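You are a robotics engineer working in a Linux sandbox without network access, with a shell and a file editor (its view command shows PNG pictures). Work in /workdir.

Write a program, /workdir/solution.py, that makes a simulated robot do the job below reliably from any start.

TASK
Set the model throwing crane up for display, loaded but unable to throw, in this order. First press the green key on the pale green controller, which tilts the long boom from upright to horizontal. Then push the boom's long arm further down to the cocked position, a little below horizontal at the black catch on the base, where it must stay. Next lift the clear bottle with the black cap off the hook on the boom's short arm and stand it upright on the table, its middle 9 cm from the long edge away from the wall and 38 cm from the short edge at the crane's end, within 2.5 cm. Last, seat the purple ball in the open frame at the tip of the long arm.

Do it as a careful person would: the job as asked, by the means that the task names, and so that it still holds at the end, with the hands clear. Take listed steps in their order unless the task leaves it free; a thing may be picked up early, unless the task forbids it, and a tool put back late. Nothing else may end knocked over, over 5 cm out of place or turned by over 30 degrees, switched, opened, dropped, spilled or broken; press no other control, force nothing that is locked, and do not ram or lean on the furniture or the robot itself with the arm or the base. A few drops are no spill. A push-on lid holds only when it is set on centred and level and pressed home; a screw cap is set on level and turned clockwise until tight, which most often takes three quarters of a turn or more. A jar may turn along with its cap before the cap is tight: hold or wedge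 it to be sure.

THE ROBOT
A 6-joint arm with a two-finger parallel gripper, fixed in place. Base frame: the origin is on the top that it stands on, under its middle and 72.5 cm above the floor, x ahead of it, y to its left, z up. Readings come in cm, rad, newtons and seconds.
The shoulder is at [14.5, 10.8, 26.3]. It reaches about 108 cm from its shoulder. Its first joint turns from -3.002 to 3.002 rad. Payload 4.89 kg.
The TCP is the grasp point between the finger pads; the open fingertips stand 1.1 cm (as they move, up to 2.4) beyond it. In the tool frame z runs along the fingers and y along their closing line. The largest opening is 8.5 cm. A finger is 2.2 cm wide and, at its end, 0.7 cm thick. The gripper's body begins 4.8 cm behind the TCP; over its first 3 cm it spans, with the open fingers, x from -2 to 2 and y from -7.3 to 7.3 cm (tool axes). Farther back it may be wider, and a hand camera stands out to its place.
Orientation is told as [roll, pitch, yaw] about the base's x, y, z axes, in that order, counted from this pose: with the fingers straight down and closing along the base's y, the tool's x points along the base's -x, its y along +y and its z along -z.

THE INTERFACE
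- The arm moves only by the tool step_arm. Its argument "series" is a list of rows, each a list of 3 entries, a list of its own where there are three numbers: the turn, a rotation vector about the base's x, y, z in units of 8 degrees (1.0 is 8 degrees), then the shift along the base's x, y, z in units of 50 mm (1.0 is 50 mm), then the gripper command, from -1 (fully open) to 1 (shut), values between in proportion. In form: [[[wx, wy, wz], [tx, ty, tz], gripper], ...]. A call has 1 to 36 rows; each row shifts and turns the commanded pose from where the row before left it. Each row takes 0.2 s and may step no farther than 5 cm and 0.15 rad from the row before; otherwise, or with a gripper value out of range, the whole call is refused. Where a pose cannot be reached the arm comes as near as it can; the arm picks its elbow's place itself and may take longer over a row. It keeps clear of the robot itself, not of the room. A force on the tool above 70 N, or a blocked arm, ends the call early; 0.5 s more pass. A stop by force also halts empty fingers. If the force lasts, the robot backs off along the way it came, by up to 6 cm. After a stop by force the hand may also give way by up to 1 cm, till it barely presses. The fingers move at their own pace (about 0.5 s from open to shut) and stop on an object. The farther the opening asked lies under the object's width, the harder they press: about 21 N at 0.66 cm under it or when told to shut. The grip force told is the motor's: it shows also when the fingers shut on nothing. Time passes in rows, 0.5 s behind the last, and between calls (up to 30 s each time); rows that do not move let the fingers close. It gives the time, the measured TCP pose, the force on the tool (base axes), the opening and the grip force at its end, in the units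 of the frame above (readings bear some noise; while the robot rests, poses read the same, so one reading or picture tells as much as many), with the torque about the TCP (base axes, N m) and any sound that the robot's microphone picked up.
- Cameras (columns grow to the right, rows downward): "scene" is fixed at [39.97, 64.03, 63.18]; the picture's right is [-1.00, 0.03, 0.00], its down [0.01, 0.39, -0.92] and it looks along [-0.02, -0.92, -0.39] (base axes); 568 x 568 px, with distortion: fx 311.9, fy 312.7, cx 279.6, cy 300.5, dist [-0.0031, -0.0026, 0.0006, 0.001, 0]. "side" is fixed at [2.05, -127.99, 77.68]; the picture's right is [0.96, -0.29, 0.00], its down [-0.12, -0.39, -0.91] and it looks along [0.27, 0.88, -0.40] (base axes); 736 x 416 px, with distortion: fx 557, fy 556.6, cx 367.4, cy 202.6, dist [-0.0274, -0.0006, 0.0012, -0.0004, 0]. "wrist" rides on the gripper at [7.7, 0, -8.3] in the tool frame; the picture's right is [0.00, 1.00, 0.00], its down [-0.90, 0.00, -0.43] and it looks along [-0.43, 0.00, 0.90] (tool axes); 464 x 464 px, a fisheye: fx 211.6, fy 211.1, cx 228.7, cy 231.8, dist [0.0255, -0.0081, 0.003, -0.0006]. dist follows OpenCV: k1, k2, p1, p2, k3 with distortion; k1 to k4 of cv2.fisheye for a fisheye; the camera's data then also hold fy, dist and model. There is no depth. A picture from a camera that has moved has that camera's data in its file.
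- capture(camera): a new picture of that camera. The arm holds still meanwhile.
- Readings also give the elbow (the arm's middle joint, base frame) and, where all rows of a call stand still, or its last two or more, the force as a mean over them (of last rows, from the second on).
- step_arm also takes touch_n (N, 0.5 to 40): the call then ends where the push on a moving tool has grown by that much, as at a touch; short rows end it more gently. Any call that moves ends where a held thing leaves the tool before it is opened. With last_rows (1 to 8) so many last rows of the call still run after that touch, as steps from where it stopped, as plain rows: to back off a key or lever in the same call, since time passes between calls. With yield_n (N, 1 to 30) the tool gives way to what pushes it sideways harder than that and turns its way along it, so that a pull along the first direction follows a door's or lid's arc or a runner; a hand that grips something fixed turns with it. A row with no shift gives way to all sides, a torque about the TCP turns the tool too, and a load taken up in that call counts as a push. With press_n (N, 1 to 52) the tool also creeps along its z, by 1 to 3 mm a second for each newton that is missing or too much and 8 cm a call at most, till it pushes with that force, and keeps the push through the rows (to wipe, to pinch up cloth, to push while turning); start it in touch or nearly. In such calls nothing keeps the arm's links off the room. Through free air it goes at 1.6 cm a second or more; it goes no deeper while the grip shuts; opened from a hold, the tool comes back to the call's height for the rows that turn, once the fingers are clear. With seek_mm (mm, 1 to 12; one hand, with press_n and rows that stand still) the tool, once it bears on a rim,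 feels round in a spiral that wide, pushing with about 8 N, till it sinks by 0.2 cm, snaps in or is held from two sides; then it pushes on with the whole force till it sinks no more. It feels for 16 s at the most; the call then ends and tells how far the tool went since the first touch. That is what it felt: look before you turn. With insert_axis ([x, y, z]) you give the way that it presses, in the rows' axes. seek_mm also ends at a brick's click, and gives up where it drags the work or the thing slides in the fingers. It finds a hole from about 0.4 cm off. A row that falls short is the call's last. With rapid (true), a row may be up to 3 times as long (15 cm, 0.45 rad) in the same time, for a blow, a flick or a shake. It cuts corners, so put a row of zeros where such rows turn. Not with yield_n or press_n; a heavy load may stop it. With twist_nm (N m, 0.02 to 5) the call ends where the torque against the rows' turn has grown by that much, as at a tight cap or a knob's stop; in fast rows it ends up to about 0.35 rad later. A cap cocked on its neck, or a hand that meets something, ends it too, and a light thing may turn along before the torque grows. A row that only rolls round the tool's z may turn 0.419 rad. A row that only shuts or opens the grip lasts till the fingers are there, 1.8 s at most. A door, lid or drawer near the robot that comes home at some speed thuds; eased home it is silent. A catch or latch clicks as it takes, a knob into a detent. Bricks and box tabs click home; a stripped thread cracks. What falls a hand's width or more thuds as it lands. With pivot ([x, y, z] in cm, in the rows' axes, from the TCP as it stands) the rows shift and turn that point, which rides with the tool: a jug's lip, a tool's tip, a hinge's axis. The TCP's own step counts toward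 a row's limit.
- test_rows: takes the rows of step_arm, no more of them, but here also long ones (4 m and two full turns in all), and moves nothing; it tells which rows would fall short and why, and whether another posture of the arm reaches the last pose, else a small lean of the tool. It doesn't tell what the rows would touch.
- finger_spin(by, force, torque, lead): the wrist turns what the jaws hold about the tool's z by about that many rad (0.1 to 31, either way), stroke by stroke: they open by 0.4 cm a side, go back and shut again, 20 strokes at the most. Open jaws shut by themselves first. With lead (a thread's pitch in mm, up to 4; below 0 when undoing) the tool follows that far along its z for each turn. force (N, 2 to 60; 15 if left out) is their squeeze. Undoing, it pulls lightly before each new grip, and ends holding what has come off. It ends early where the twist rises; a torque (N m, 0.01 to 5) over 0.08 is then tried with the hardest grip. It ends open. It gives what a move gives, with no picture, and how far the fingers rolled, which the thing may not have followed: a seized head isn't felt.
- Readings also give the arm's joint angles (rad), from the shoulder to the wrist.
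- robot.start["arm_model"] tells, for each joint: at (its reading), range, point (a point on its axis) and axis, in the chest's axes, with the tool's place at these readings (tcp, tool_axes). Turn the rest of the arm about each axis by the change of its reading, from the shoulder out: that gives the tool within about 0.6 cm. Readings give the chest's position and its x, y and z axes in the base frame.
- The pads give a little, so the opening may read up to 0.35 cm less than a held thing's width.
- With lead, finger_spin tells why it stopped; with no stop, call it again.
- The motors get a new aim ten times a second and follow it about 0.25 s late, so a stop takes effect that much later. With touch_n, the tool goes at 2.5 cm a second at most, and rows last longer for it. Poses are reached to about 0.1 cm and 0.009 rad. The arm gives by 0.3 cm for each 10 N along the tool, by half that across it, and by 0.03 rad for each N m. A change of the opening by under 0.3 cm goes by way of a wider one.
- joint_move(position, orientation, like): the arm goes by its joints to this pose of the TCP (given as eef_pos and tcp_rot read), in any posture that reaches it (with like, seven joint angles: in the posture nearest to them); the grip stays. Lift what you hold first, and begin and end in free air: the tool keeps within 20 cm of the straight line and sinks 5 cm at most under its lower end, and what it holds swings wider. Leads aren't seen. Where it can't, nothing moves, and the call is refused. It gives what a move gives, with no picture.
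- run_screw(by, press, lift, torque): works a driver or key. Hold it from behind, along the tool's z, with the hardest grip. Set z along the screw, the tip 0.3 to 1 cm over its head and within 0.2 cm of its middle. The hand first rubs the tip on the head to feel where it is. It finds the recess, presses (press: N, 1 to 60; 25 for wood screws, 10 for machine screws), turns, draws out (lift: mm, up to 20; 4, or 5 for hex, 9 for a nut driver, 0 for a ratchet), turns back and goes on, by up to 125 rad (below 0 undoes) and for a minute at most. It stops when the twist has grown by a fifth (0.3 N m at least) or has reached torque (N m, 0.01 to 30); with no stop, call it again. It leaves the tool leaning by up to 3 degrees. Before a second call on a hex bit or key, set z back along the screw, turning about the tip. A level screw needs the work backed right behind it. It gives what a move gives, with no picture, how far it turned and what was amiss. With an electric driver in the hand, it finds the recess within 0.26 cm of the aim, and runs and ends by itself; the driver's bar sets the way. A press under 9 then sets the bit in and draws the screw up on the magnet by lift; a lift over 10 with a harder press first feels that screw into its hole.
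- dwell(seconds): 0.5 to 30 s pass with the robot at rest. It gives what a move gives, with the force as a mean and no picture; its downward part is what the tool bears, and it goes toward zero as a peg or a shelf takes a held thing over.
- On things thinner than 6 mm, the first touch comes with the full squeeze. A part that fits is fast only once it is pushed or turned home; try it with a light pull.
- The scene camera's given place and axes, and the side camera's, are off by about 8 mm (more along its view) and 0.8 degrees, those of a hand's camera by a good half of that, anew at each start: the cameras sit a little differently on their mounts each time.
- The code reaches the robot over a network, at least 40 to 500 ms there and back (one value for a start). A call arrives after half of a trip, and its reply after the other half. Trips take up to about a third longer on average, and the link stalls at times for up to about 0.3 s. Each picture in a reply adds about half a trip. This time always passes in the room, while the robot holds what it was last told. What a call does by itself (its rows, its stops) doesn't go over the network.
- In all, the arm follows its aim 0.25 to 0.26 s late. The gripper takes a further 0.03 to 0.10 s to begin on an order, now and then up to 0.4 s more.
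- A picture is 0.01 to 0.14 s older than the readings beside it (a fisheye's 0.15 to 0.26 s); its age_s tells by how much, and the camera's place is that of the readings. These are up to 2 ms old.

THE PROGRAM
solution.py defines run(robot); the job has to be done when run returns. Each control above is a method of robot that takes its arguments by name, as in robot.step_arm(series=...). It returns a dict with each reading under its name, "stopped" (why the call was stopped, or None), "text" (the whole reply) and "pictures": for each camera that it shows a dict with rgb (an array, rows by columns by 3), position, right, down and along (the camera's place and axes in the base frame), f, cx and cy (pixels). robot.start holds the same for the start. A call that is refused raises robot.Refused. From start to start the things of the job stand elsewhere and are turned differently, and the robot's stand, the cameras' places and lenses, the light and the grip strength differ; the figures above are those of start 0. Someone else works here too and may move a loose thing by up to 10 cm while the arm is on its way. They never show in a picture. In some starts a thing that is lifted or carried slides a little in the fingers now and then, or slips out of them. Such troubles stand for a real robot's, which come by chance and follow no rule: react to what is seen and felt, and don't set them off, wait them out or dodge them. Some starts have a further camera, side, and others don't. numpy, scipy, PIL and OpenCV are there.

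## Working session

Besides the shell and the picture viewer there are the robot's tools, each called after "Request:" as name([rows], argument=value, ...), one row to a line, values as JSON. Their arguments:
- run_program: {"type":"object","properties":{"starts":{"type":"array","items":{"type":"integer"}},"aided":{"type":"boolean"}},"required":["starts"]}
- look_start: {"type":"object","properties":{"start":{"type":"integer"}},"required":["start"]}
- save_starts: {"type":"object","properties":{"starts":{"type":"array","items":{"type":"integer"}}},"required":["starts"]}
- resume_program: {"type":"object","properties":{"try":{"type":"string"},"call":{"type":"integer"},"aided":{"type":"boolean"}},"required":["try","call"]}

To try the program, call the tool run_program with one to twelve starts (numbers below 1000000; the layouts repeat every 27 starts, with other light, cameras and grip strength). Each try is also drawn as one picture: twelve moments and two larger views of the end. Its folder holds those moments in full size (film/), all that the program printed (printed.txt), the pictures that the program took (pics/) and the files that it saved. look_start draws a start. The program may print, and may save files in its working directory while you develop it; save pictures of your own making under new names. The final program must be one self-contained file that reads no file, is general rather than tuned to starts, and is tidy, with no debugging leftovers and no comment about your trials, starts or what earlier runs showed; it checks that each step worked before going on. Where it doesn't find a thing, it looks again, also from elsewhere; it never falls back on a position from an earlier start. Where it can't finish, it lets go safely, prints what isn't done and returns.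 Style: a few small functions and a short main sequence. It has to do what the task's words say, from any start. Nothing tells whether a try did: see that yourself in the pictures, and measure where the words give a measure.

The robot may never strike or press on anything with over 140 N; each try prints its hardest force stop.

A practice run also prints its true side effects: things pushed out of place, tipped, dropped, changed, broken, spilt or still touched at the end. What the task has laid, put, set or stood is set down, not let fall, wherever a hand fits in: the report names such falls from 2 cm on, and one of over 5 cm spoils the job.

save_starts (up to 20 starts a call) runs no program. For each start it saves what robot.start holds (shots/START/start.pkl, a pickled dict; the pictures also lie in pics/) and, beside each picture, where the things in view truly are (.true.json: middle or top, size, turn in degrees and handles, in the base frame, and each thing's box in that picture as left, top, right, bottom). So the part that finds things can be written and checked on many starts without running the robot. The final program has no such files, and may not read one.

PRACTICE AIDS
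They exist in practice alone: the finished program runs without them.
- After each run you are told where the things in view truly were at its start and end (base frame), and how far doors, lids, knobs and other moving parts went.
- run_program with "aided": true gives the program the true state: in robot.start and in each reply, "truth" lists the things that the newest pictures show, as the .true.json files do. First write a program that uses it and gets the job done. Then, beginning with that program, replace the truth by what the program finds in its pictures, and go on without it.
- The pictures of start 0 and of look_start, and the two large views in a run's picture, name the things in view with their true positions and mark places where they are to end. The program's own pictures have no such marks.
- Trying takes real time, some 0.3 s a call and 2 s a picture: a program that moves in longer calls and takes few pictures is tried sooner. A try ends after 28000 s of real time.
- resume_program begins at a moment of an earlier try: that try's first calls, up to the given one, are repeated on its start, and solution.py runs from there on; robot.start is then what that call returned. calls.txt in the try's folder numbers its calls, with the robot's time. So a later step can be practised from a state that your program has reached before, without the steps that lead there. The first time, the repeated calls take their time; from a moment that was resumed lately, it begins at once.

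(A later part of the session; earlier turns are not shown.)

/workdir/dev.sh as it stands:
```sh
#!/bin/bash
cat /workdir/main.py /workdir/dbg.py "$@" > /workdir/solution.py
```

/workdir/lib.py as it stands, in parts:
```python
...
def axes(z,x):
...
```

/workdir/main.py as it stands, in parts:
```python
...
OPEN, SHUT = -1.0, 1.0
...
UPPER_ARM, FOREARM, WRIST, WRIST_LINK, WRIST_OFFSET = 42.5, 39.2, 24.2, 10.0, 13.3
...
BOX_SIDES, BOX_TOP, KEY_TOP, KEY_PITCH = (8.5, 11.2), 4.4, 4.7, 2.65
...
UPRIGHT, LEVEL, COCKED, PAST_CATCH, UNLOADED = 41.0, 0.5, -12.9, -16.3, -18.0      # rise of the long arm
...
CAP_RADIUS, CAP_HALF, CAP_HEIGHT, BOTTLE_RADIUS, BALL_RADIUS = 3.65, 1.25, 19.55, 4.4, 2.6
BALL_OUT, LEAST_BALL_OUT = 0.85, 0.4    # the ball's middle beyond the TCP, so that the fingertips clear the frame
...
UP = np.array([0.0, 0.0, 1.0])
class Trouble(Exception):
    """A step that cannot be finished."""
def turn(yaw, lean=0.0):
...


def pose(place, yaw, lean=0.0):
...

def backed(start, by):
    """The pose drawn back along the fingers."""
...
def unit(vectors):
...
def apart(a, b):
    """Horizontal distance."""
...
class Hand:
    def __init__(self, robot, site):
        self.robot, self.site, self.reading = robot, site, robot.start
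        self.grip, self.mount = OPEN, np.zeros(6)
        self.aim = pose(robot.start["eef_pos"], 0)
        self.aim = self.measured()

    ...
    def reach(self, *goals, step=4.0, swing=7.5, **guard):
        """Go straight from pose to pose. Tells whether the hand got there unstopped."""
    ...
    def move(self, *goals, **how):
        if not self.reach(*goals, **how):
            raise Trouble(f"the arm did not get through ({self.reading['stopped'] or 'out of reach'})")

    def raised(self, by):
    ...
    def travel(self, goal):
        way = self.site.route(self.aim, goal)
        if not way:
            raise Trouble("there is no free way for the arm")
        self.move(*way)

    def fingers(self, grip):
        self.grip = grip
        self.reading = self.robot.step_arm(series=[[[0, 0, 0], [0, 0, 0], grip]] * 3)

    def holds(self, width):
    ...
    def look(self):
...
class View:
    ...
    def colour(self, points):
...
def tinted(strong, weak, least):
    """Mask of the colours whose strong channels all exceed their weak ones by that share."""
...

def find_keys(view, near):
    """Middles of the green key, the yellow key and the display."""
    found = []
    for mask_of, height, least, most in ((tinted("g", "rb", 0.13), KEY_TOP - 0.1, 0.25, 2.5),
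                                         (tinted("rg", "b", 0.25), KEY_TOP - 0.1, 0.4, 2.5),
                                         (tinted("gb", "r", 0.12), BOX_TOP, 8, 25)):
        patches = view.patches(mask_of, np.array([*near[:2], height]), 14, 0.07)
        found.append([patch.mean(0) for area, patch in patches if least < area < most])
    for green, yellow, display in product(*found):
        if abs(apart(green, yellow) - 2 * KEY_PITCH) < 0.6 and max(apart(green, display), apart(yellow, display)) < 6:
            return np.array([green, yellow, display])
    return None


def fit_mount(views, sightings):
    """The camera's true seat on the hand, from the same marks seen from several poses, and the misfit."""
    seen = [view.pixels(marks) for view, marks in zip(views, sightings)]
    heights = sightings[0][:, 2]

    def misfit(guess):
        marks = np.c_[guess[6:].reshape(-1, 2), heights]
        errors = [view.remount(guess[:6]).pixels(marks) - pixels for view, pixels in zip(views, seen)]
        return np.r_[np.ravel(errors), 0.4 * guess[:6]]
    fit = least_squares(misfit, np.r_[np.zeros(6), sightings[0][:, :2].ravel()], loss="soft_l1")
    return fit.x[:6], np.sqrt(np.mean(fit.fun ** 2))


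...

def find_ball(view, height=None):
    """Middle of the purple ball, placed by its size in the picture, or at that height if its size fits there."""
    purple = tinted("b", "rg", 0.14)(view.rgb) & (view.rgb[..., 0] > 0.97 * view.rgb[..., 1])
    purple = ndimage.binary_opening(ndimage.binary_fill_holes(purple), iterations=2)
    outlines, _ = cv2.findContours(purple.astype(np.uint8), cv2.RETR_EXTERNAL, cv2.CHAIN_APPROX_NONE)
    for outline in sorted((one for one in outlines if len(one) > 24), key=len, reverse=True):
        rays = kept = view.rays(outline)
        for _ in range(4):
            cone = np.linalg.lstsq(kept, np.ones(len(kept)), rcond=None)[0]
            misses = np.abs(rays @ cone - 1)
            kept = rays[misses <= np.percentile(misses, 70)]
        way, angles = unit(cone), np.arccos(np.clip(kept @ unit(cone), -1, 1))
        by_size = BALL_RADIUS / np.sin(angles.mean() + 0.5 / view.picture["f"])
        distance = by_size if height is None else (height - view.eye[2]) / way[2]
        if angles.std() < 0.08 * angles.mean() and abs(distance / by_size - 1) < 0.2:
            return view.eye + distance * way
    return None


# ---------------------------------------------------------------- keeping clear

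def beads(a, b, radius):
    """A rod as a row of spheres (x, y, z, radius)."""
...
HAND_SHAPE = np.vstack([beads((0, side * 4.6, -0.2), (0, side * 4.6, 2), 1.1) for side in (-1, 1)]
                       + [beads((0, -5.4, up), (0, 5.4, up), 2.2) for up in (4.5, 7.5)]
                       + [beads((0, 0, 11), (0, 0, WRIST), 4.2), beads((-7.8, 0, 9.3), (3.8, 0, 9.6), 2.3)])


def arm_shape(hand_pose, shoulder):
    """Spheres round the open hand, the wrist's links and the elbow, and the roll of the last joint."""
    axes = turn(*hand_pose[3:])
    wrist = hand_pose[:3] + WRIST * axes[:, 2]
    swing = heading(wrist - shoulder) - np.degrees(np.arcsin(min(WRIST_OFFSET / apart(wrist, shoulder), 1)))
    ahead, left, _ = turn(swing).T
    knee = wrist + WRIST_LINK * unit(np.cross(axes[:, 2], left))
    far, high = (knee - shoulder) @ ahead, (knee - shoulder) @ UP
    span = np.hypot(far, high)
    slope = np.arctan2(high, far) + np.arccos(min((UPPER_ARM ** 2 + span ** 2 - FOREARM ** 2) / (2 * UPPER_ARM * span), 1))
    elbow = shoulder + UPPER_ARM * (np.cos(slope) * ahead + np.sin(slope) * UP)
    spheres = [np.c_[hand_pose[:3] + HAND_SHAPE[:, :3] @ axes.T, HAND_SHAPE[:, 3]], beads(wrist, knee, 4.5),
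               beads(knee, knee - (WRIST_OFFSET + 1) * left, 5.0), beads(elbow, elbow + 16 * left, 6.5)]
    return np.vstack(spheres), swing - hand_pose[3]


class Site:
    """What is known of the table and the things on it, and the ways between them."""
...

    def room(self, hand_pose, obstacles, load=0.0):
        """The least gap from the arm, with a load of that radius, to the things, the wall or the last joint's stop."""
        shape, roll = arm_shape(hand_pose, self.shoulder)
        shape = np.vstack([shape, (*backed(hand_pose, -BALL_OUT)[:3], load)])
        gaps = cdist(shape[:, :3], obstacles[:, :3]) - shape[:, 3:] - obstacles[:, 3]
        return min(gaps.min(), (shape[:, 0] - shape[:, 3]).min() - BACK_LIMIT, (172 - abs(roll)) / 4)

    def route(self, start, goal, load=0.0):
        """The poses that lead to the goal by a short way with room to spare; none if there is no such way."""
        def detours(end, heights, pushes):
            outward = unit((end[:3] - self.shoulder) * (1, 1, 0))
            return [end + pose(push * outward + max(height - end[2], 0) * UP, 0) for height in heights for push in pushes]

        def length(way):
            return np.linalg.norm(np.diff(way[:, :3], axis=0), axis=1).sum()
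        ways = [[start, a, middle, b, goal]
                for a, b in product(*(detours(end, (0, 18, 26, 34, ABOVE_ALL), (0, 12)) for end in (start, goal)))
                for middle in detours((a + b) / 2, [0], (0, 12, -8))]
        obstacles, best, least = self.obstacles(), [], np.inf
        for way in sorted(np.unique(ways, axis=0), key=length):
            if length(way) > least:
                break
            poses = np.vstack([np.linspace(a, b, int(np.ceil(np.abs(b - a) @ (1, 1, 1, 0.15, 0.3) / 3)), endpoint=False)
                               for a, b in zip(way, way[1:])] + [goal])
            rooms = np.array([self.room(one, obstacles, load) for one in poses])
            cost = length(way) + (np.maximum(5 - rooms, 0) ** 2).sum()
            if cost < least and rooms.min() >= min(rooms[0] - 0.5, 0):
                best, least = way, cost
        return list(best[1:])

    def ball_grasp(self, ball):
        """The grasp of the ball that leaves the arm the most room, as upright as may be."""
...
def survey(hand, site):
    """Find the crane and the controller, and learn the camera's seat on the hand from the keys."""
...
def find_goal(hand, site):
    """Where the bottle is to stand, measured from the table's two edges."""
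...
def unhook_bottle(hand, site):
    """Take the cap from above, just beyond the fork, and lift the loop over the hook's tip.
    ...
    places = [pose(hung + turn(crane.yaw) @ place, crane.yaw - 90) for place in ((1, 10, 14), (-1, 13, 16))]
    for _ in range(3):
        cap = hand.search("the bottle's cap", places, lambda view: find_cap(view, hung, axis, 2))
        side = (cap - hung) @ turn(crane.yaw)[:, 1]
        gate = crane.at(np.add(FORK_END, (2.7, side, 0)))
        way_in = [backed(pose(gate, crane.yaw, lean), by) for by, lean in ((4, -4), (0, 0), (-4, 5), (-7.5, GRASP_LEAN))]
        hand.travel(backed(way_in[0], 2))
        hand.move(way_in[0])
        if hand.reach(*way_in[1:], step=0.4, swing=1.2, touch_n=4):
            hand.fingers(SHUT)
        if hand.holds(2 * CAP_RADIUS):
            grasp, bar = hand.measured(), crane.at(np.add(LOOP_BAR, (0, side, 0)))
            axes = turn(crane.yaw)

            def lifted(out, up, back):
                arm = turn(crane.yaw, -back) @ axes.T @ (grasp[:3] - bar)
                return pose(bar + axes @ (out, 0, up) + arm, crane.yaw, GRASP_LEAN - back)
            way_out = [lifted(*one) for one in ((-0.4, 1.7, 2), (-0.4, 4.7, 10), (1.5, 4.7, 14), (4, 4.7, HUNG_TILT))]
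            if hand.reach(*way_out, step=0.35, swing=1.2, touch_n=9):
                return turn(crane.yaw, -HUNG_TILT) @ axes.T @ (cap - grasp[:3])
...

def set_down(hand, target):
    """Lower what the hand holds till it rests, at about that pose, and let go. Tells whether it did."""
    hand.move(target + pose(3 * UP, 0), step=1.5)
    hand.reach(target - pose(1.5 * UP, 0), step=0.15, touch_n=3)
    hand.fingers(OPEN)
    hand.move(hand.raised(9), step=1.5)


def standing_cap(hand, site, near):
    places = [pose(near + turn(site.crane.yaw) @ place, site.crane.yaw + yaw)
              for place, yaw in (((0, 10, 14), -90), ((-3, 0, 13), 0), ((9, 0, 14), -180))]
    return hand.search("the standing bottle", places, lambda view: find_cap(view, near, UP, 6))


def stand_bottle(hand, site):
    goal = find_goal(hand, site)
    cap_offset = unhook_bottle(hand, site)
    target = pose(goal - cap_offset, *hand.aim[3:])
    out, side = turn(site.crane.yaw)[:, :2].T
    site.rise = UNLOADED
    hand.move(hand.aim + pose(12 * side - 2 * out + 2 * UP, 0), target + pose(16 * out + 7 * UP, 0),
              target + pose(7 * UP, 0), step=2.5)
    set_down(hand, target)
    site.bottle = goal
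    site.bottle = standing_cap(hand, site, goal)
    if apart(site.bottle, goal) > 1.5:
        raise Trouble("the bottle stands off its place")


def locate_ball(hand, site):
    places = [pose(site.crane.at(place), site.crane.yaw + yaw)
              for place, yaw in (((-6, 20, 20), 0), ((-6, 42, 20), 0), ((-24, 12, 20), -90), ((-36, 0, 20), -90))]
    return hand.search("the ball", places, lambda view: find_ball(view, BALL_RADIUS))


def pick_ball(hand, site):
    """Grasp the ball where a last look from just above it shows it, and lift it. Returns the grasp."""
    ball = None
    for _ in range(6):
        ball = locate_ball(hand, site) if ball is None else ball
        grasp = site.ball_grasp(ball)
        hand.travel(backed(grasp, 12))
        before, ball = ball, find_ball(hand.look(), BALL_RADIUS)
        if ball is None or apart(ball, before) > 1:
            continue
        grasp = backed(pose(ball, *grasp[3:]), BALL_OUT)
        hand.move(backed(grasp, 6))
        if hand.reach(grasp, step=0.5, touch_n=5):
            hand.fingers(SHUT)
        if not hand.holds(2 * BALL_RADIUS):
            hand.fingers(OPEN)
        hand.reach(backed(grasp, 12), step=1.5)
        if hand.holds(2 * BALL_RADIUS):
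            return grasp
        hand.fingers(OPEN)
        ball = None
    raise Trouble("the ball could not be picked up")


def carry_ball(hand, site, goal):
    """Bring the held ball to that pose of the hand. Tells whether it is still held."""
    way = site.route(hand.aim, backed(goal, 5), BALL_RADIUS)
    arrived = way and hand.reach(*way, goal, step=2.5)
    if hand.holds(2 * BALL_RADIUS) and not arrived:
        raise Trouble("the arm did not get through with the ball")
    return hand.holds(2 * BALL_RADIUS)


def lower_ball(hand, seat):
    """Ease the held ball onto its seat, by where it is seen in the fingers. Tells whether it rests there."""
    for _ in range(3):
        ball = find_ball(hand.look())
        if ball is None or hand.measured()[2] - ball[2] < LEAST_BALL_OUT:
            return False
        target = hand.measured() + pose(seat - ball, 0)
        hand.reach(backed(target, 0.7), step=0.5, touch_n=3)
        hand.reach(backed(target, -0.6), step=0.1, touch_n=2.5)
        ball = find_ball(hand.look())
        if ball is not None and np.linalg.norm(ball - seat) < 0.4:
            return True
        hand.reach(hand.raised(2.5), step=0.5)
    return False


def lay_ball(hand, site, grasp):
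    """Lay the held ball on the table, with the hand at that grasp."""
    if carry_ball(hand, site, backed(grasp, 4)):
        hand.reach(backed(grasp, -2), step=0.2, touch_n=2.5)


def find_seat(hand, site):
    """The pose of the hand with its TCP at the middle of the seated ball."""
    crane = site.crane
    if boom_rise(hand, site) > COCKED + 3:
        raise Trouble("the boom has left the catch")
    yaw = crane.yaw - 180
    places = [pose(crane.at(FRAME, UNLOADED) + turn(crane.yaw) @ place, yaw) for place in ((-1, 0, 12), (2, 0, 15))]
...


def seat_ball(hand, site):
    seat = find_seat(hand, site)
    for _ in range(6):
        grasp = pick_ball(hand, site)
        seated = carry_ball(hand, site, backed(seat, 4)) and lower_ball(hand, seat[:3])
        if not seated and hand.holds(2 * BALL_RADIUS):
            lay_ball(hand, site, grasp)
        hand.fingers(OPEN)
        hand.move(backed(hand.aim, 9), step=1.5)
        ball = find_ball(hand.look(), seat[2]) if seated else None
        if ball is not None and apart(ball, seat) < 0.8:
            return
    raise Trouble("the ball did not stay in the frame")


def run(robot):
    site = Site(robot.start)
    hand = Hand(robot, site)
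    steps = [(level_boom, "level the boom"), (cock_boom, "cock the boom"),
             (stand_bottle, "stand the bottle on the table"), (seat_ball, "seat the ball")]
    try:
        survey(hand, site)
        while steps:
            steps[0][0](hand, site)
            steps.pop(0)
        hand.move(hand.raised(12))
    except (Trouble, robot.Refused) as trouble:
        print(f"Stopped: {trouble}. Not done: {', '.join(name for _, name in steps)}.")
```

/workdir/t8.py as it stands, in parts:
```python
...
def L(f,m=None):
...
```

View /workdir/v/a.png

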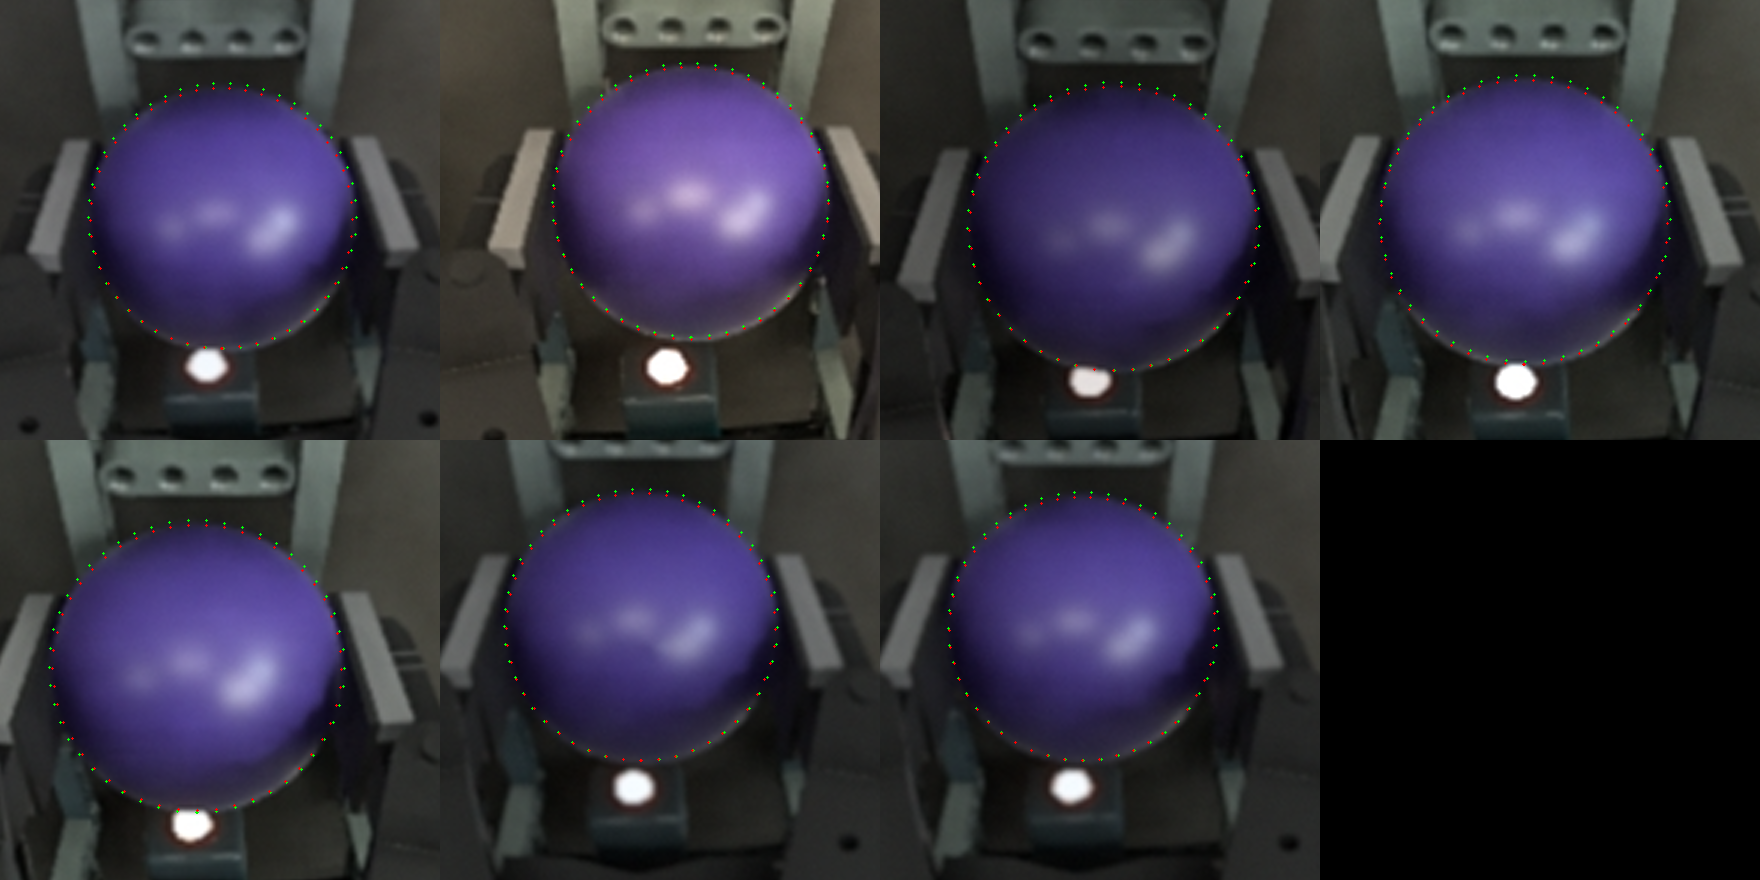

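```bash
cd /workdir && cp main.py main_v2.py && python3 - <<'E'
s=open('main.py').read()
def rep(a,b,n=1):
    global s
    assert s.count(a)==n,(a,s.count(a))
    s=s.replace(a,b)
def between(a,b,new):
    global s
    i=s.index(a); j=s.index(b,i)
    s=s[:i]+new+s[j:]

between('def find_keys(','def fit_mount(','''def find_keys(view, near):
    """Middles of the green key, the yellow key and the display."""
    def middles(mask_of, height, least, most):
        patches = view.patches(mask_of, np.array([*near[:2], height]), 14, 0.07)
        hulls = [cv2.moments(cv2.convexHull(patch[:, :2].astype(np.float32))) for _, patch in patches]
        return [(hull["m10"] / hull["m00"], hull["m01"] / hull["m00"], height)
                for hull in hulls if least < hull["m00"] < most]
    for green, yellow, display in product(middles(tinted("g", "rb", 0.13), KEY_TOP - 0.1, 0.25, 2.6),
                                          middles(tinted("rg", "b", 0.25), KEY_TOP - 0.1, 0.4, 2.6),
                                          middles(tinted("gb", "r", 0.1), BOX_TOP, 13, 23)):
        if abs(apart(green, yellow) - 2 * KEY_PITCH) < 0.6 and max(apart(green, display), apart(yellow, display)) < 6:
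            return np.array([green, yellow, display])
    return None


''')

between('def find_ball(','# ---------------------------------------------------------------- keeping clear','''def fit_cone(rays):
    """Axis and half angle of the cone that most of the rays lie on, and how far they stray from it."""
    kept = rays
    for _ in range(4):
        cone = np.linalg.lstsq(kept, np.ones(len(kept)), rcond=None)[0]
        misses = np.abs(rays @ cone - 1)
        kept = rays[misses <= np.percentile(misses, 70)]
    angles = np.arccos(np.clip(kept @ unit(cone), -1, 1))
    return unit(cone), angles.mean(), angles.std()


def ball_rim(view, axis, angle):
    """The rays near that cone at which the purple falls off most steeply."""
    right = unit(np.cross(axis, view.axes[1]))
    around = np.linspace(0, 2 * np.pi, 60, endpoint=False)[:, None, None]
    off = angle + np.linspace(-0.028, 0.028, 120)[:, None]
    rays = np.cos(off) * axis + np.sin(off) * (np.cos(around) * right + np.sin(around) * np.cross(axis, right))
    slope = ndimage.gaussian_filter1d(view.colour(view.eye + rays) @ (0, -1, 1), 10, order=1, mode="nearest")
    return rays[np.arange(len(rays)), slope.argmin(1)]


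def find_ball(view, height=None):
    """Middle of the purple ball, placed by its size in the picture, or at that height if its size fits there."""
    purple = tinted("b", "rg", 0.14)(view.rgb) & (view.rgb[..., 0] > 0.97 * view.rgb[..., 1])
    purple = ndimage.binary_opening(ndimage.binary_fill_holes(purple), iterations=2)
    outlines, _ = cv2.findContours(purple.astype(np.uint8), cv2.RETR_EXTERNAL, cv2.CHAIN_APPROX_NONE)
    for outline in sorted((one for one in outlines if len(one) > 24), key=len, reverse=True):
        axis, angle, _ = fit_cone(view.rays(outline))
        axis, angle, stray = fit_cone(ball_rim(view, axis, angle))
        by_size = BALL_RADIUS / np.sin(angle)
        distance = by_size if height is None else (height - view.eye[2]) / axis[2]
        if stray < 0.06 * angle and abs(distance / by_size - 1) < 0.2:
            return view.eye + distance * axis
    return None


''')
open('main.py','w').write(s)
E
cat > t15.py <<'E'
# re-run the finders on all logged views and compare with what the log said
from t8 import *
import re,glob,ast
for r in sorted(glob.glob(sys.argv[1])):
    try: lines=open(r+'/log.txt').read().split('\n')
    except: continue
    n=None; out=[]
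    for l in lines:
        m=re.match(r'(\d+) capture',l)
        if m: n=int(m.group(1))
        if 'find_keys' in l:
            v=L('%s/v%03d.pkl'%(r,n)); old=ast.literal_eval(l.split('-> ')[1])
            if old is not None: near=old[0]
            k=find_keys(v,np.array(near if 'near' in dir() else [32,-12,4]))
            out.append('K:None' if k is None else 'K:new' if old is None else 'K%.2f'%np.abs(k-old).max())
        if 'find_ball' in l:
            v=L('%s/v%03d.pkl'%(r,n)); old=ast.literal_eval(l.split('-> ')[1])
            b=find_ball(v); b2=None if old is None else find_ball(v,old[2])
            out.append('B:None' if b is None or b2 is None else 'B%.2f(%.2f)'%(b[2]-old[2],apart(b2,old)))
    print(r,' '.join(out))
E
python3 t15.py 'runs/01[34]*'; cat t5.py | head -30
```

```text
runs/013_start1 K0.01 K0.03 K0.01 K:new K0.01 K0.01 K0.06
runs/013_start11 K0.01 K0.02 K0.01 K0.02 K0.01 K0.00 K0.01 B-0.93(0.04) B-0.33(0.05) B-0.18(0.06) B-0.17(0.07) B-0.13(0.05)
runs/013_start2 K0.01 K0.01 K0.01 K0.01 K0.01 K0.00 K0.06
runs/013_start3 K0.01 K0.03
runs/013_start4 K0.01 K0.04 K0.01 K:new K0.01 K0.01 K0.06
runs/013_start6 K0.01 K0.02
runs/014_start1 K0.02 K0.03 K0.02 K:new K0.01 K0.01 K0.05 B-0.97(0.03) B-0.41(0.05) B0.02(0.09) B-0.03(0.07) B-0.11(0.01)
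runs/014_start2 K0.01 K0.03 K0.01 K0.02 K0.01 K0.01 K0.03 B-0.99(0.06) B-0.05(0.03) B-0.07(0.07) B-0.13(0.04) B0.02(0.04)
runs/014_start3 K0.01 K0.04 K0.01 K:new K0.01 K0.01 K0.01 B-0.97(0.04) B-0.15(0.03) B-0.01(0.09) B-0.01(0.11) B-0.00(0.04)
runs/014_start4 K0.01 K:new K0.01 K:new K0.01 K0.01 K:new K0.01 K:new K0.01 K0.01 K:new K0.01 K:new K0.01
runs/014_start5 K0.01 K:new K0.02 K:new K0.01 K0.01 K0.03 K0.01 K:new K0.00 K0.01 K0.01 B-0.97(0.05) B0.06(0.04) B-0.12(0.06) B-0.97(0.02) B0.05(0.03) B-0.15(0.06) B-0.13(0.05) B-0.25(0.04) B-0.15(0.06) B-0.15(0.05) B-0.18(0.05) B-0.96(0.03) B0.07(0.03) B0.10(0.11) B-1.04(0.02) B0.07(0.03) B-0.02(0.08) B-1.03(0.02) B-0.03(0.04) B-0.16(0.05) B-0.15(0.05) B-0.13(0.06) B-0.12(0.06) B-0.17(0.06) B-0.16(0.06) B-0.66(0.03) B-0.04(0.04) B0.02(0.09)
runs/014_start6 K0.01 K0.02 K0.02 K0.02 K0.01 K0.02 K0.01 B:None B-0.99(0.06) B-0.20(0.06) B-0.17(0.03) B-0.18(0.04) B-0.15(0.03)
from main import *
from tab import truth
import pickle
Z=np.zeros(6); np.set_printoptions(precision=2,suppress=True)
for st in range(27):
    v=View(pickle.load(open(f'shots/{st}/start.pkl','rb'))['pictures']['wrist'],Z); T=truth(st)
    b=find_ball(v,2.6); print(st,None if b is None else b-T['plastic ball']['centre'],end='; ')
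```

```bash
cd /workdir && python3 - <<'E'
s=open('main.py').read()
def rep(a,b,n=1):
    global s
    assert s.count(a)==n,(a,s.count(a))
    s=s.replace(a,b)
def between(a,b,new):
    global s
    i=s.index(a); j=s.index(b,i) if b else len(s)
    s=s[:i]+new+s[j:]

rep('''        self.grip, self.mount = OPEN, np.zeros(6)
''','''        self.grip, self.mount = OPEN, np.zeros(6)
        self.load, self.rest = NO_LOAD, None    # shape of the held thing; the pose at which it rests on the table
''')
rep('''        way = self.site.route(self.aim, goal)
        if not way:
            raise Trouble("there is no free way for the arm")
        self.move(*way)
''','''        way = self.site.route(self.aim, goal, self.load)
        if not way:
            raise Trouble("there is no free way for the arm")
        self.move(*way, step=2.5 if len(self.load) else 4.0)
''')
rep('''        raise Trouble(f"the arm did not get through ({self.reading['stopped'] or 'out of reach'})")
''','''        raise Trouble(f"the arm did not get through ({self.reading['stopped'] or 'out of reach'})")
''')
rep('''        self.grip = grip
        self.reading = self.robot.step_arm(series=[[[0, 0, 0], [0, 0, 0], grip]] * 3)
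''','''        self.grip, self.load = grip, NO_LOAD
        self.reading = self.robot.step_arm(series=[[[0, 0, 0], [0, 0, 0], grip]] * 3)

    def take(self, width, load):
        """Shut the fingers on a thing of that width and shape. Tells whether they hold it."""
        self.fingers(SHUT)
        if self.holds(width):
            self.load = load
        return self.holds(width)
''')
rep('''                       + [beads((0, 0, 11), (0, 0, WRIST), 4.2), beads((-7.8, 0, 9.3), (3.8, 0, 9.6), 2.3)])
''','''                       + [beads((0, 0, 11), (0, 0, WRIST), 4.2), beads((-7.8, 0, 9.3), (3.8, 0, 9.6), 2.3)])
NO_LOAD = np.zeros((0, 4))
BALL_LOAD = np.array([(0, 0, -BALL_OUT, BALL_RADIUS)])
BOTTLE_LOAD = beads((-1.2, 0, -2), (-3.6, 0, -16), BOTTLE_RADIUS)
''')
rep('''def arm_shape(hand_pose, shoulder):
    """Spheres round the open hand, the wrist's links and the elbow, and the roll of the last joint."""
''','''def arm_shape(hand_pose, shoulder, load):
    """Spheres round the hand with its load, the wrist's links and the elbow, and the roll of the last joint."""
''')
rep('''    spheres = [np.c_[hand_pose[:3] + HAND_SHAPE[:, :3] @ axes.T, HAND_SHAPE[:, 3]], beads(wrist, knee, 4.5),
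''','''    hand = np.vstack([HAND_SHAPE, load])
    spheres = [np.c_[hand_pose[:3] + hand[:, :3] @ axes.T, hand[:, 3]], beads(wrist, knee, 4.5),
''')
rep('''    def room(self, hand_pose, obstacles, load=0.0):
        """The least gap from the arm, with a load of that radius, to the things, the wall or the last joint's stop."""
        shape, roll = arm_shape(hand_pose, self.shoulder)
        shape = np.vstack([shape, (*backed(hand_pose, -BALL_OUT)[:3], load)])
''','''    def room(self, hand_pose, obstacles, load=NO_LOAD):
        """The least gap from the arm and its load to the things, the wall or the last joint's stop."""
        shape, roll = arm_shape(hand_pose, self.shoulder, load)
''')
rep("def route(self, start, goal, load=0.0):","def route(self, start, goal, load=NO_LOAD):")
rep('''        if hand.reach(*way_in[1:], step=0.4, swing=1.2, touch_n=4):
            hand.fingers(SHUT)
        if hand.holds(2 * CAP_RADIUS):
            grasp, bar''','''        if hand.reach(*way_in[1:], step=0.4, swing=1.2, touch_n=4) and hand.take(2 * CAP_RADIUS, BOTTLE_LOAD):
            grasp, bar''')
between('def set_down(','def standing_cap(','''def set_down(hand):
    """Lower what the hand holds onto the table at its resting pose, let go and draw back."""
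    hand.travel(backed(hand.rest, 4))
    if hand.reach(backed(hand.rest, -2.5), step=0.18, touch_n=3):
        raise Trouble("no table was felt under the load")
    let_go(hand)


def let_go(hand):
    hand.fingers(OPEN)
    hand.move(backed(hand.aim, 9), step=1.5)


''')
between('def stand_bottle(','def locate_ball(','''def clear_place(hand, site, goal):
    """Lay the ball aside if it is in the bottle's way."""
    for _ in range(3):
        if apart(locate_ball(hand, site), goal) > BOTTLE_RADIUS + BALL_RADIUS + 0.7:
            return
        pick_ball(hand, site)
        hand.rest = backed(pose((*goal[:2], BALL_RADIUS) + turn(site.crane.yaw) @ (-5, 16, 0), *hand.rest[3:]), BALL_OUT)
        set_down(hand)
    raise Trouble("the ball stayed in the bottle's place")


def lift_bottle(hand, site, grasp):
    """Take the standing bottle up again. Tells whether the hand holds it."""
    hand.travel(backed(grasp, 9))
    if hand.reach(grasp, step=0.5, touch_n=4) and hand.take(2 * CAP_RADIUS, BOTTLE_LOAD):
        site.bottle = None
        hand.move(backed(grasp, 4), step=1)
        return True
    let_go(hand)
    return False


def stand_bottle(hand, site):
    goal = find_goal(hand, site)
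    clear_place(hand, site, goal)
    cap_offset = unhook_bottle(hand, site)
    hand.rest = pose(goal - cap_offset, *hand.aim[3:])
    out, side = turn(site.crane.yaw)[:, :2].T
    site.rise = UNLOADED
    hand.move(hand.aim + pose(12 * side - 2 * out + 2 * UP, 0), hand.rest + pose(16 * out + 8 * UP, 0),
              backed(hand.rest, 8), step=2.5)
    set_down(hand)
    for _ in range(3):
        site.bottle = goal
        site.bottle = standing_cap(hand, site, goal)
        if apart(site.bottle, goal) < 1.2:
            return
        if lift_bottle(hand, site, pose(site.bottle - cap_offset, *hand.rest[3:])):
            set_down(hand)
    raise Trouble("the bottle stands off its place")


''')
between('def pick_ball(','def lower_ball(','''def pick_ball(hand, site):
    """Grasp the ball where a last look from just above it shows it, and lift it."""
    ball = None
    for _ in range(6):
        ball = locate_ball(hand, site) if ball is None else ball
        grasp = site.ball_grasp(ball)
        hand.travel(backed(grasp, 12))
        before, ball = ball, find_ball(hand.look(), BALL_RADIUS)
        if ball is None or apart(ball, before) > 1:
            continue
        hand.rest = grasp = backed(pose(ball, *grasp[3:]), BALL_OUT)
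        hand.move(backed(grasp, 6))
        if not (hand.reach(grasp, step=0.5, touch_n=5) and hand.take(2 * BALL_RADIUS, BALL_LOAD)):
            hand.fingers(OPEN)
        hand.reach(backed(grasp, 12), step=1.5)
        if hand.holds(2 * BALL_RADIUS):
            return
        hand.fingers(OPEN)
        ball = None
    raise Trouble("the ball could not be picked up")


def carry_ball(hand, goal):
    """Bring the held ball to that pose of the hand. Tells whether it is still held."""
    try:
        hand.travel(backed(goal, 5))
        hand.move(goal, step=2.5)
    except Trouble:
        if hand.holds(2 * BALL_RADIUS):
            raise
    return hand.holds(2 * BALL_RADIUS)


''')
rep('''        if ball is not None and np.linalg.norm(ball - seat) < 0.4:
''','''        if ball is not None and apart(ball, seat) < 0.4 and ball[2] < seat[2] + 0.4:
''')
between('def lay_ball(','def find_seat(','')
between('def seat_ball(',None,'''def seat_ball(hand, site):
    seat = find_seat(hand, site)
    for _ in range(10):
        pick_ball(hand, site)
        if not carry_ball(hand, backed(seat, 4)):
            hand.fingers(OPEN)
        elif not lower_ball(hand, seat[:3]):
            set_down(hand)
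        else:
            let_go(hand)
            ball = find_ball(hand.look(), seat[2])
            if ball is not None and apart(ball, seat) < 0.8:
                return
    raise Trouble("the ball did not stay in the frame")


def give_up(hand):
    """Leave nothing in the fingers that can be set down, and take the hand away."""
    try:
        if len(hand.load) and hand.rest is not None and hand.reading["grip_width"] > BALL_RADIUS:
            set_down(hand)
        hand.fingers(OPEN)
        hand.reach(hand.raised(10), touch_n=10)
    except (Trouble, hand.robot.Refused) as trouble:
        print(f"The hand could not let go safely: {trouble}.")


def run(robot):
    site = Site(robot.start)
    hand = Hand(robot, site)
    steps = [(level_boom, "level the boom"), (cock_boom, "cock the boom"),
             (stand_bottle, "stand the bottle on the table"), (seat_ball, "seat the ball")]
    try:
        survey(hand, site)
        while steps:
            steps[0][0](hand, site)
            steps.pop(0)
        hand.reach(hand.raised(12))
    except (Trouble, robot.Refused) as trouble:
        print(f"Stopped: {trouble}. Not done: {', '.join(name for _, name in steps)}.")
        give_up(hand)
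''')
open('main.py','w').write(s)
E
python3 -c "import main" && ./dev.sh
```

```text
(no output)
```

Request:
run_program(starts=[4,5,7,8,9,10])

```text
start 4: the program ran to its end; ended at 183 s after 76 calls; force stops 0; side effects: none; picture: runs/015_start4/film.png
truly, at the start (base frame, cm): long boom middle [51.3, -28.9, 25.2], turned to -0.0 degrees (shut 0.0, open 54.0); drinking bottle middle [75.2, -29.0, -8.6], turned 90.0 degrees; grey table middle [16.3, 53.8, -36.2], turned 90.0 degrees; plastic ball middle [41.0, -8.9, 2.6], turned 169.0 degrees; boom ball frame top [22.8, -29.0, 50.4], turned -180.0 degrees; winch string middle [32.4, -29.0, 22.1]; angle sensor cable middle [46.3, -19.3, 8.6]
truly, at the end (base frame, cm): level key middle [31.7, -12.3, 4.5], slid to -0.0 (shut 0.0, open 0.2); long boom middle [49.1, -28.9, 14.8], turned to 59.0 degrees (shut 0.0, open 54.0); drinking bottle middle [46.2, 0.6, 12.9], turned 90.0 degrees; grey table middle [16.3, 53.8, -36.2], turned 90.0 degrees; plastic ball middle [11.9, -29.0, 5.2], turned -57.0 degrees; boom ball frame top [12.8, -29.0, 3.4], turned -180.0 degrees; plastic ball middle [-1.6, -28.9, 12.2], turned -9.0 degrees; plastic ball middle [-0.5, -29.2, 7.1], turned 85.0 degrees; ball gate middle [2.1, -29.0, 5.6], turned to 0.0 degrees (shut 0.0, open 95.0); boom catch middle [27.1, -26.6, 6.2], turned to -0.0 degrees (shut 0.0, open 20.0); ball cart middle [-2.0, -29.6, 10.9], turned 94.0 degrees; cart front wheel middle [5.5, -34.5, 1.1], turned to -0.0 degrees (shut 0.0, open 360.0); cart front wheel middle [4.8, -23.8, 1.1], turned to -0.1 degrees (shut 0.0, open 360.0); winch string middle [32.0, -28.9, 4.4]; cart wheel middle [-5.1, -36.6, 2.8], turned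 to -0.0 degrees (shut 0.0, open 360.0); cart wheel middle [-6.0, -23.2, 2.8], turned to -0.0 degrees (shut 0.0, open 360.0)
truly, parts that move: long boom turns from 0 (shut) to 54 (open) degrees: -0 at the start, -0 to 59 on the way, 59 at the end; winch motor pinion turns from 0 (shut) to 360 (open) degrees: 0 at the start, 0 to 1059.5 on the way, 1059.5 at the end; boom catch turns from 0 (shut) to 20 (open) degrees: -0 at the start, -0 to -0 on the way, -0 at the end; winch crank turns from 0 (shut) to 360 (open) degrees: 0 at the start, 0 to 706.3 on the way, 706.3 at the end; level key slides from 0 (shut) to 2 (open) mm: -0 at the start, -0 to 1.6 on the way, -0 at the end; throw key slides from 0 (shut) to 2 (open) mm: -0 at the start, -0 to -0 on the way, -0 at the end; arm key slides from 0 (shut) to 2 (open) mm: -0 at the start, -0 to -0 on the way, -0 at the end; up key slides from 0 (shut) to 2 (open) mm: -0 at the start, -0 to -0 on the way, -0 at the end

start 5: the program ran to its end; ended at 201 s after 76 calls; force stops 0; side effects: none; picture: runs/015_start5/film.png
truly, at the start (base frame, cm): level key middle [31.9, -12.3, 4.5], slid to -0.0 (shut 0.0, open 0.2); long boom middle [51.5, -28.9, 25.2], turned to -0.0 degrees (shut 0.0, open 54.0); drinking bottle middle [75.3, -29.0, -8.6], turned 90.0 degrees; grey table middle [16.4, 53.8, -36.2], turned 90.0 degrees; plastic ball middle [49.3, -8.2, 2.6], turned -31.0 degrees; boom ball frame top [22.9, -29.0, 50.4], turned -180.0 degrees; winch string middle [32.6, -29.0, 22.1]; angle sensor cable middle [46.5, -19.3, 8.6]; arm key middle [31.1, -9.7, 4.5], slid to -0.0 (shut 0.0, open 0.2); winch motor pinion middle [38.7, -25.1, 5.0], turned to 0.0 degrees (shut 0.0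, open 360.0); throw key middle [30.4, -7.2, 4.5], slid to -0.0 (shut 0.0, open 0.2)
truly, at the end (base frame, cm): level key middle [31.9, -12.3, 4.5], slid to -0.0 (shut 0.0, open 0.2); long boom middle [49.3, -28.9, 14.8], turned to 59.0 degrees (shut 0.0, open 54.0); drinking bottle middle [47.0, 1.1, 12.9], turned 90.0 degrees; grey table middle [16.4, 53.8, -36.2], turned 90.0 degrees; plastic ball middle [12.1, -29.0, 5.2], turned -166.0 degrees; boom ball frame top [12.9, -29.0, 3.4], turned -180.0 degrees; plastic ball middle [-1.5, -28.9, 12.2], turned -9.0 degrees; plastic ball middle [-0.4, -29.2, 7.1], turned 85.0 degrees; ball gate middle [2.2, -29.0, 5.6], turned to 0.0 degrees (shut 0.0, open 95.0); boom catch middle [27.2, -26.5, 6.2], turned to -0.0 degrees (shut 0.0, open 20.0); ball cart middle [-1.8, -29.6, 10.9], turned 94.0 degrees; cart front wheel middle [5.7, -34.5, 1.1], turned to -0.0 degrees (shut 0.0, open 360.0); cart front wheel middle [4.9, -23.8, 1.1], turned to -0.1 degrees (shut 0.0, open 360.0); winch string middle [32.2, -28.8, 4.4]; cart wheel middle [-4.9, -36.6, 2.8], turned to -0.0 degrees (shut 0.0, open 360.0); cart wheel middle [-5.8, -23.2, 2.8], turned to -0.0 degrees (shut 0.0, open 360.0)
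truly, parts that move: level key slides from 0 (shut) to 2 (open) mm: -0 at the start, -0 to 1.7 on the way, -0 at the end; long boom turns from 0 (shut) to 54 (open) degrees: -0 at the start, -0 to 59 on the way, 59 at the end; arm key slides from 0 (shut) to 2 (open) mm: -0 at the start, -0 to -0 on the way, -0 at the end; winch motor pinion turns from 0 (shut) to 360 (open) degrees: 0 at the start, 0 to 1059.5 on the way, 1059.5 at the end; throw key slides from 0 (shut) to 2 (open) mm: -0 at the start, -0 to -0 on the way, -0 at the end; boom catch turns from 0 (shut) to 20 (open) degrees: -0 at the start, -0 to -0 on the way, -0 at the end; winch crank turns from 0 (shut) to 360 (open) degrees: 0 at the start, 0 to 706.3 on the way, 706.3 at the end; up key slides from 0 (shut) to 2 (open) mm: -0 at the start, -0 to -0 on the way, -0 at the end

start 7: the program ran to its end; ended at 234 s after 95 calls; force stops 0; side effects: none; picture: runs/015_start7/film.png
truly, at the start (base frame, cm): level key middle [31.9, -12.3, 4.5], slid to -0.0 (shut 0.0, open 0.2); long boom middle [51.5, -28.9, 25.2], turned to -0.0 degrees (shut 0.0, open 54.0); drinking bottle middle [75.3, -29.0, -8.6], turned 90.0 degrees; grey table middle [16.4, 53.8, -36.2], turned 90.0 degrees; plastic ball middle [46.7, -10.7, 2.6], turned -156.0 degrees; boom ball frame top [22.9, -29.0, 50.4], turned -180.0 degrees; winch string middle [32.6, -29.0, 22.1]; angle sensor cable middle [46.5, -19.3, 8.6]; winch motor pinion middle [38.7, -25.1, 5.0], turned to 0.0 degrees (shut 0.0, open 360.0); winch crank middle [34.9, -29.1, 4.8], turned to 0.0 degrees (shut 0.0, open 360.0)
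truly, at the end (base frame, cm): level key middle [31.9, -12.3, 4.5], slid to -0.0 (shut 0.0, open 0.2); long boom middle [49.3, -29.0, 14.8], turned to 59.0 degrees (shut 0.0, open 54.0); drinking bottle middle [46.5, 0.6, 12.9], turned 96.0 degrees; grey table middle [16.4, 53.8, -36.2], turned 90.0 degrees; plastic ball middle [12.1, -29.0, 5.2], turned -22.0 degrees; boom ball frame top [12.9, -29.0, 3.4], turned -180.0 degrees; plastic ball middle [-1.5, -28.9, 12.2], turned -9.0 degrees; plastic ball middle [-0.4, -29.2, 7.1], turned 85.0 degrees; ball gate middle [2.2, -29.0, 5.6], turned to 0.0 degrees (shut 0.0, open 95.0); ball cart middle [-1.8, -29.6, 10.9], turned 94.0 degrees; boom catch middle [27.2, -26.6, 6.2], turned to -0.0 degrees (shut 0.0, open 20.0); cart front wheel middle [5.7, -34.5, 1.1], turned to -0.0 degrees (shut 0.0, open 360.0); cart front wheel middle [4.9, -23.8, 1.1], turned to -0.1 degrees (shut 0.0, open 360.0); winch string middle [32.4, -28.8, 4.4]; cart wheel middle [-4.9, -36.6, 2.8], turned to -0.0 degrees (shut 0.0, open 360.0); cart wheel middle [-5.8, -23.2, 2.8], turned to -0.0 degrees (shut 0.0, open 360.0)
truly, parts that move: level key slides from 0 (shut) to 2 (open) mm: -0 at the start, -0 to 1.7 on the way, -0 at the end; long boom turns from 0 (shut) to 54 (open) degrees: -0 at the start, -0 to 59 on the way, 59 at the end; winch motor pinion turns from 0 (shut) to 360 (open) degrees: 0 at the start, 0 to 1059.5 on the way, 1059.5 at the end; winch crank turns from 0 (shut) to 360 (open) degrees: 0 at the start, 0 to 706.3 on the way, 706.3 at the end; throw key slides from 0 (shut) to 2 (open) mm: -0 at the start, -0 to -0 on the way, -0 at the end; arm key slides from 0 (shut) to 2 (open) mm: -0 at the start,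 -0 to -0 on the way, -0 at the end; up key slides from 0 (shut) to 2 (open) mm: -0 at the start, -0 to -0 on the way, -0 at the end; controller power key slides from 0 (shut) to 2 (open) mm: -0 at the start, -0 to -0 on the way, -0 at the end

start 8: the program ran to its end; ended at 177 s after 76 calls; force stops 0; side effects: none; picture: runs/015_start8/film.png
truly, at the start (base frame, cm): level key middle [31.7, -12.3, 4.5], slid to -0.0 (shut 0.0, open 0.2); long boom middle [51.3, -28.9, 25.2], turned to -0.0 degrees (shut 0.0, open 54.0); drinking bottle middle [75.2, -28.9, -8.6], turned 90.0 degrees; grey table middle [16.2, 53.8, -36.2], turned 90.0 degrees; plastic ball middle [43.6, -9.5, 2.6], turned -79.0 degrees; boom ball frame top [22.8, -29.0, 50.4], turned -180.0 degrees
truly, at the end (base frame, cm): level key middle [31.7, -12.3, 4.5], slid to -0.0 (shut 0.0, open 0.2); long boom middle [49.2, -28.9, 14.8], turned to 59.0 degrees (shut 0.0, open 54.0); drinking bottle middle [46.4, 0.9, 12.9], turned 90.0 degrees; grey table middle [16.2, 53.8, -36.2], turned 90.0 degrees; plastic ball middle [11.9, -29.0, 5.2], turned 66.0 degrees; boom ball frame top [12.8, -29.0, 3.4], turned -180.0 degrees; plastic ball middle [-1.6, -28.9, 12.2], turned -9.0 degrees; plastic ball middle [-0.5, -29.2, 7.1], turned 85.0 degrees; ball gate middle [2.1, -29.0, 5.6], turned to 0.0 degrees (shut 0.0, open 95.0); boom catch middle [27.1, -26.5, 6.2], turned to -0.0 degrees (shut 0.0, open 20.0); ball cart middle [-2.0, -29.6, 10.9], turned 94.0 degrees; cart front wheel middle [5.5, -34.5, 1.1], turned to -0.0 degrees (shut 0.0, open 360.0); cart front wheel middle [4.8, -23.8, 1.1], turned to -0.1 degrees (shut 0.0, open 360.0); cart lamp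 key middle [-7.6, -30.0, 7.1], slid to -0.0 (shut 0.0, open 0.2); winch string middle [32.0, -28.8, 4.4]; cart wheel middle [-5.0, -36.6, 2.8], turned to -0.0 degrees (shut 0.0, open 360.0)
truly, parts that move: level key slides from 0 (shut) to 2 (open) mm: -0 at the start, -0 to 1.6 on the way, -0 at the end; long boom turns from 0 (shut) to 54 (open) degrees: -0 at the start, -0 to 59 on the way, 59 at the end; throw key slides from 0 (shut) to 2 (open) mm: -0 at the start, -0 to -0 on the way, -0 at the end; arm key slides from 0 (shut) to 2 (open) mm: -0 at the start, -0 to -0 on the way, -0 at the end; up key slides from 0 (shut) to 2 (open) mm: -0 at the start, -0 to -0 on the way, -0 at the end; controller power key slides from 0 (shut) to 2 (open) mm: -0 at the start, -0 to -0 on the way, -0 at the end; winch motor pinion turns from 0 (shut) to 360 (open) degrees: 0 at the start, 0 to 1059.5 on the way, 1059.5 at the end; boom catch turns from 0 (shut) to 20 (open) degrees: -0 at the start, -0 to -0 on the way, -0 at the end

start 9: the program ran to its end; ended at 172 s after 76 calls; force stops 0; side effects: none; picture: runs/015_start9/film.png
truly, at the start (base frame, cm): long boom middle [51.5, -28.9, 25.2], turned to -0.0 degrees (shut 0.0, open 54.0); drinking bottle middle [75.3, -29.0, -8.6], turned 90.0 degrees; grey table middle [16.4, 53.8, -36.2], turned 90.0 degrees; plastic ball middle [50.0, -11.0, 2.6], turned -150.0 degrees; boom ball frame top [22.9, -29.0, 50.4], turned -180.0 degrees; winch string middle [32.6, -29.0, 22.1]
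truly, at the end (base frame, cm): level key middle [31.9, -12.3, 4.5], slid to -0.0 (shut 0.0, open 0.2); long boom middle [49.3, -29.0, 14.8], turned to 59.0 degrees (shut 0.0, open 54.0); drinking bottle middle [46.4, 0.8, 12.9], turned 90.0 degrees; grey table middle [16.4, 53.8, -36.2], turned 90.0 degrees; plastic ball middle [12.1, -29.0, 5.2], turned 165.0 degrees; boom ball frame top [12.9, -29.0, 3.4], turned -180.0 degrees; plastic ball middle [-1.5, -28.9, 12.2], turned -9.0 degrees; plastic ball middle [-0.4, -29.2, 7.1], turned 85.0 degrees; ball gate middle [2.2, -29.0, 5.6], turned to 0.0 degrees (shut 0.0, open 95.0); ball cart middle [-1.8, -29.6, 10.9], turned 94.0 degrees; boom catch middle [27.2, -26.6, 6.2], turned to -0.0 degrees (shut 0.0, open 20.0); cart front wheel middle [5.7, -34.5, 1.1], turned to -0.0 degrees (shut 0.0, open 360.0); cart front wheel middle [4.9, -23.8, 1.1], turned to -0.1 degrees (shut 0.0, open 360.0); winch string middle [32.1, -28.9, 4.4]; cart wheel middle [-4.9, -36.6, 2.8], turned to -0.0 degrees (shut 0.0, open 360.0); controller power key middle [29.5, -15.7, 4.5], slid to -0.0 (shut 0.0, open 0.2)
truly, parts that move: long boom turns from 0 (shut) to 54 (open) degrees: -0 at the start, -0 to 59 on the way, 59 at the end; winch motor pinion turns from 0 (shut) to 360 (open) degrees: 0 at the start, 0 to 1059.4 on the way, 1059.4 at the end; boom catch turns from 0 (shut) to 20 (open) degrees: -0 at the start, -0 to -0 on the way, -0 at the end; winch crank turns from 0 (shut) to 360 (open) degrees: 0 at the start, 0 to 706.3 on the way, 706.3 at the end; level key slides from 0 (shut) to 2 (open) mm: -0 at the start, -0 to 1.6 on the way, -0 at the end; throw key slides from 0 (shut) to 2 (open) mm: -0 at the start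, -0 to -0 on the way, -0 at the end; arm key slides from 0 (shut) to 2 (open) mm: -0 at the start, -0 to -0 on the way, -0 at the end; up key slides from 0 (shut) to 2 (open) mm: -0 at the start, -0 to -0 on the way, -0 at the end

start 10: the program ran to its end; ended at 174 s after 76 calls; force stops 0; side effects: none; picture: runs/015_start10/film.png
truly, at the start (base frame, cm): long boom middle [51.5, -28.9, 25.2], turned to -0.0 degrees (shut 0.0, open 54.0); drinking bottle middle [75.3, -29.0, -8.6], turned 90.0 degrees; grey table middle [16.4, 53.8, -36.2], turned 90.0 degrees; plastic ball middle [51.0, -8.5, 2.6], turned -115.0 degrees; boom ball frame top [22.9, -29.0, 50.4], turned -180.0 degrees; winch string middle [32.6, -29.0, 22.1]
truly, at the end (base frame, cm): level key middle [31.9, -12.3, 4.5], slid to -0.0 (shut 0.0, open 0.2); long boom middle [49.3, -29.0, 14.8], turned to 59.0 degrees (shut 0.0, open 54.0); drinking bottle middle [46.3, 1.1, 12.9], turned 90.0 degrees; grey table middle [16.4, 53.8, -36.2], turned 90.0 degrees; plastic ball middle [12.1, -29.1, 5.2], turned -174.0 degrees; boom ball frame top [12.9, -29.1, 3.4], turned -180.0 degrees; plastic ball middle [-1.5, -28.9, 12.2], turned -9.0 degrees; plastic ball middle [-0.4, -29.2, 7.1], turned 85.0 degrees; ball gate middle [2.2, -29.0, 5.6], turned to 0.0 degrees (shut 0.0, open 95.0); boom catch middle [27.2, -26.6, 6.2], turned to -0.0 degrees (shut 0.0, open 20.0); ball cart middle [-1.8, -29.6, 10.9], turned 94.0 degrees; cart front wheel middle [5.7, -34.5, 1.1], turned to -0.0 degrees (shut 0.0, open 360.0); cart front wheel middle [4.9, -23.8, 1.1], turned to -0.1 degrees (shut 0.0, open 360.0); winch string middle [32.1, -28.9, 4.4]; cart wheel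 middle [-4.9, -36.6, 2.8], turned to -0.0 degrees (shut 0.0, open 360.0); cart wheel middle [-5.8, -23.2, 2.8], turned to -0.0 degrees (shut 0.0, open 360.0)
truly, parts that move: long boom turns from 0 (shut) to 54 (open) degrees: -0 at the start, -0 to 59 on the way, 59 at the end; winch motor pinion turns from 0 (shut) to 360 (open) degrees: 0 at the start, 0 to 1059.5 on the way, 1059.5 at the end; boom catch turns from 0 (shut) to 20 (open) degrees: -0 at the start, -0 to -0 on the way, -0 at the end; winch crank turns from 0 (shut) to 360 (open) degrees: 0 at the start, 0 to 706.3 on the way, 706.3 at the end; level key slides from 0 (shut) to 2 (open) mm: -0 at the start, -0 to 1.7 on the way, -0 at the end; throw key slides from 0 (shut) to 2 (open) mm: -0 at the start, -0 to -0 on the way, -0 at the end; arm key slides from 0 (shut) to 2 (open) mm: -0 at the start, -0 to -0 on the way, -0 at the end; up key slides from 0 (shut) to 2 (open) mm: -0 at the start, -0 to -0 on the way, -0 at the end
```

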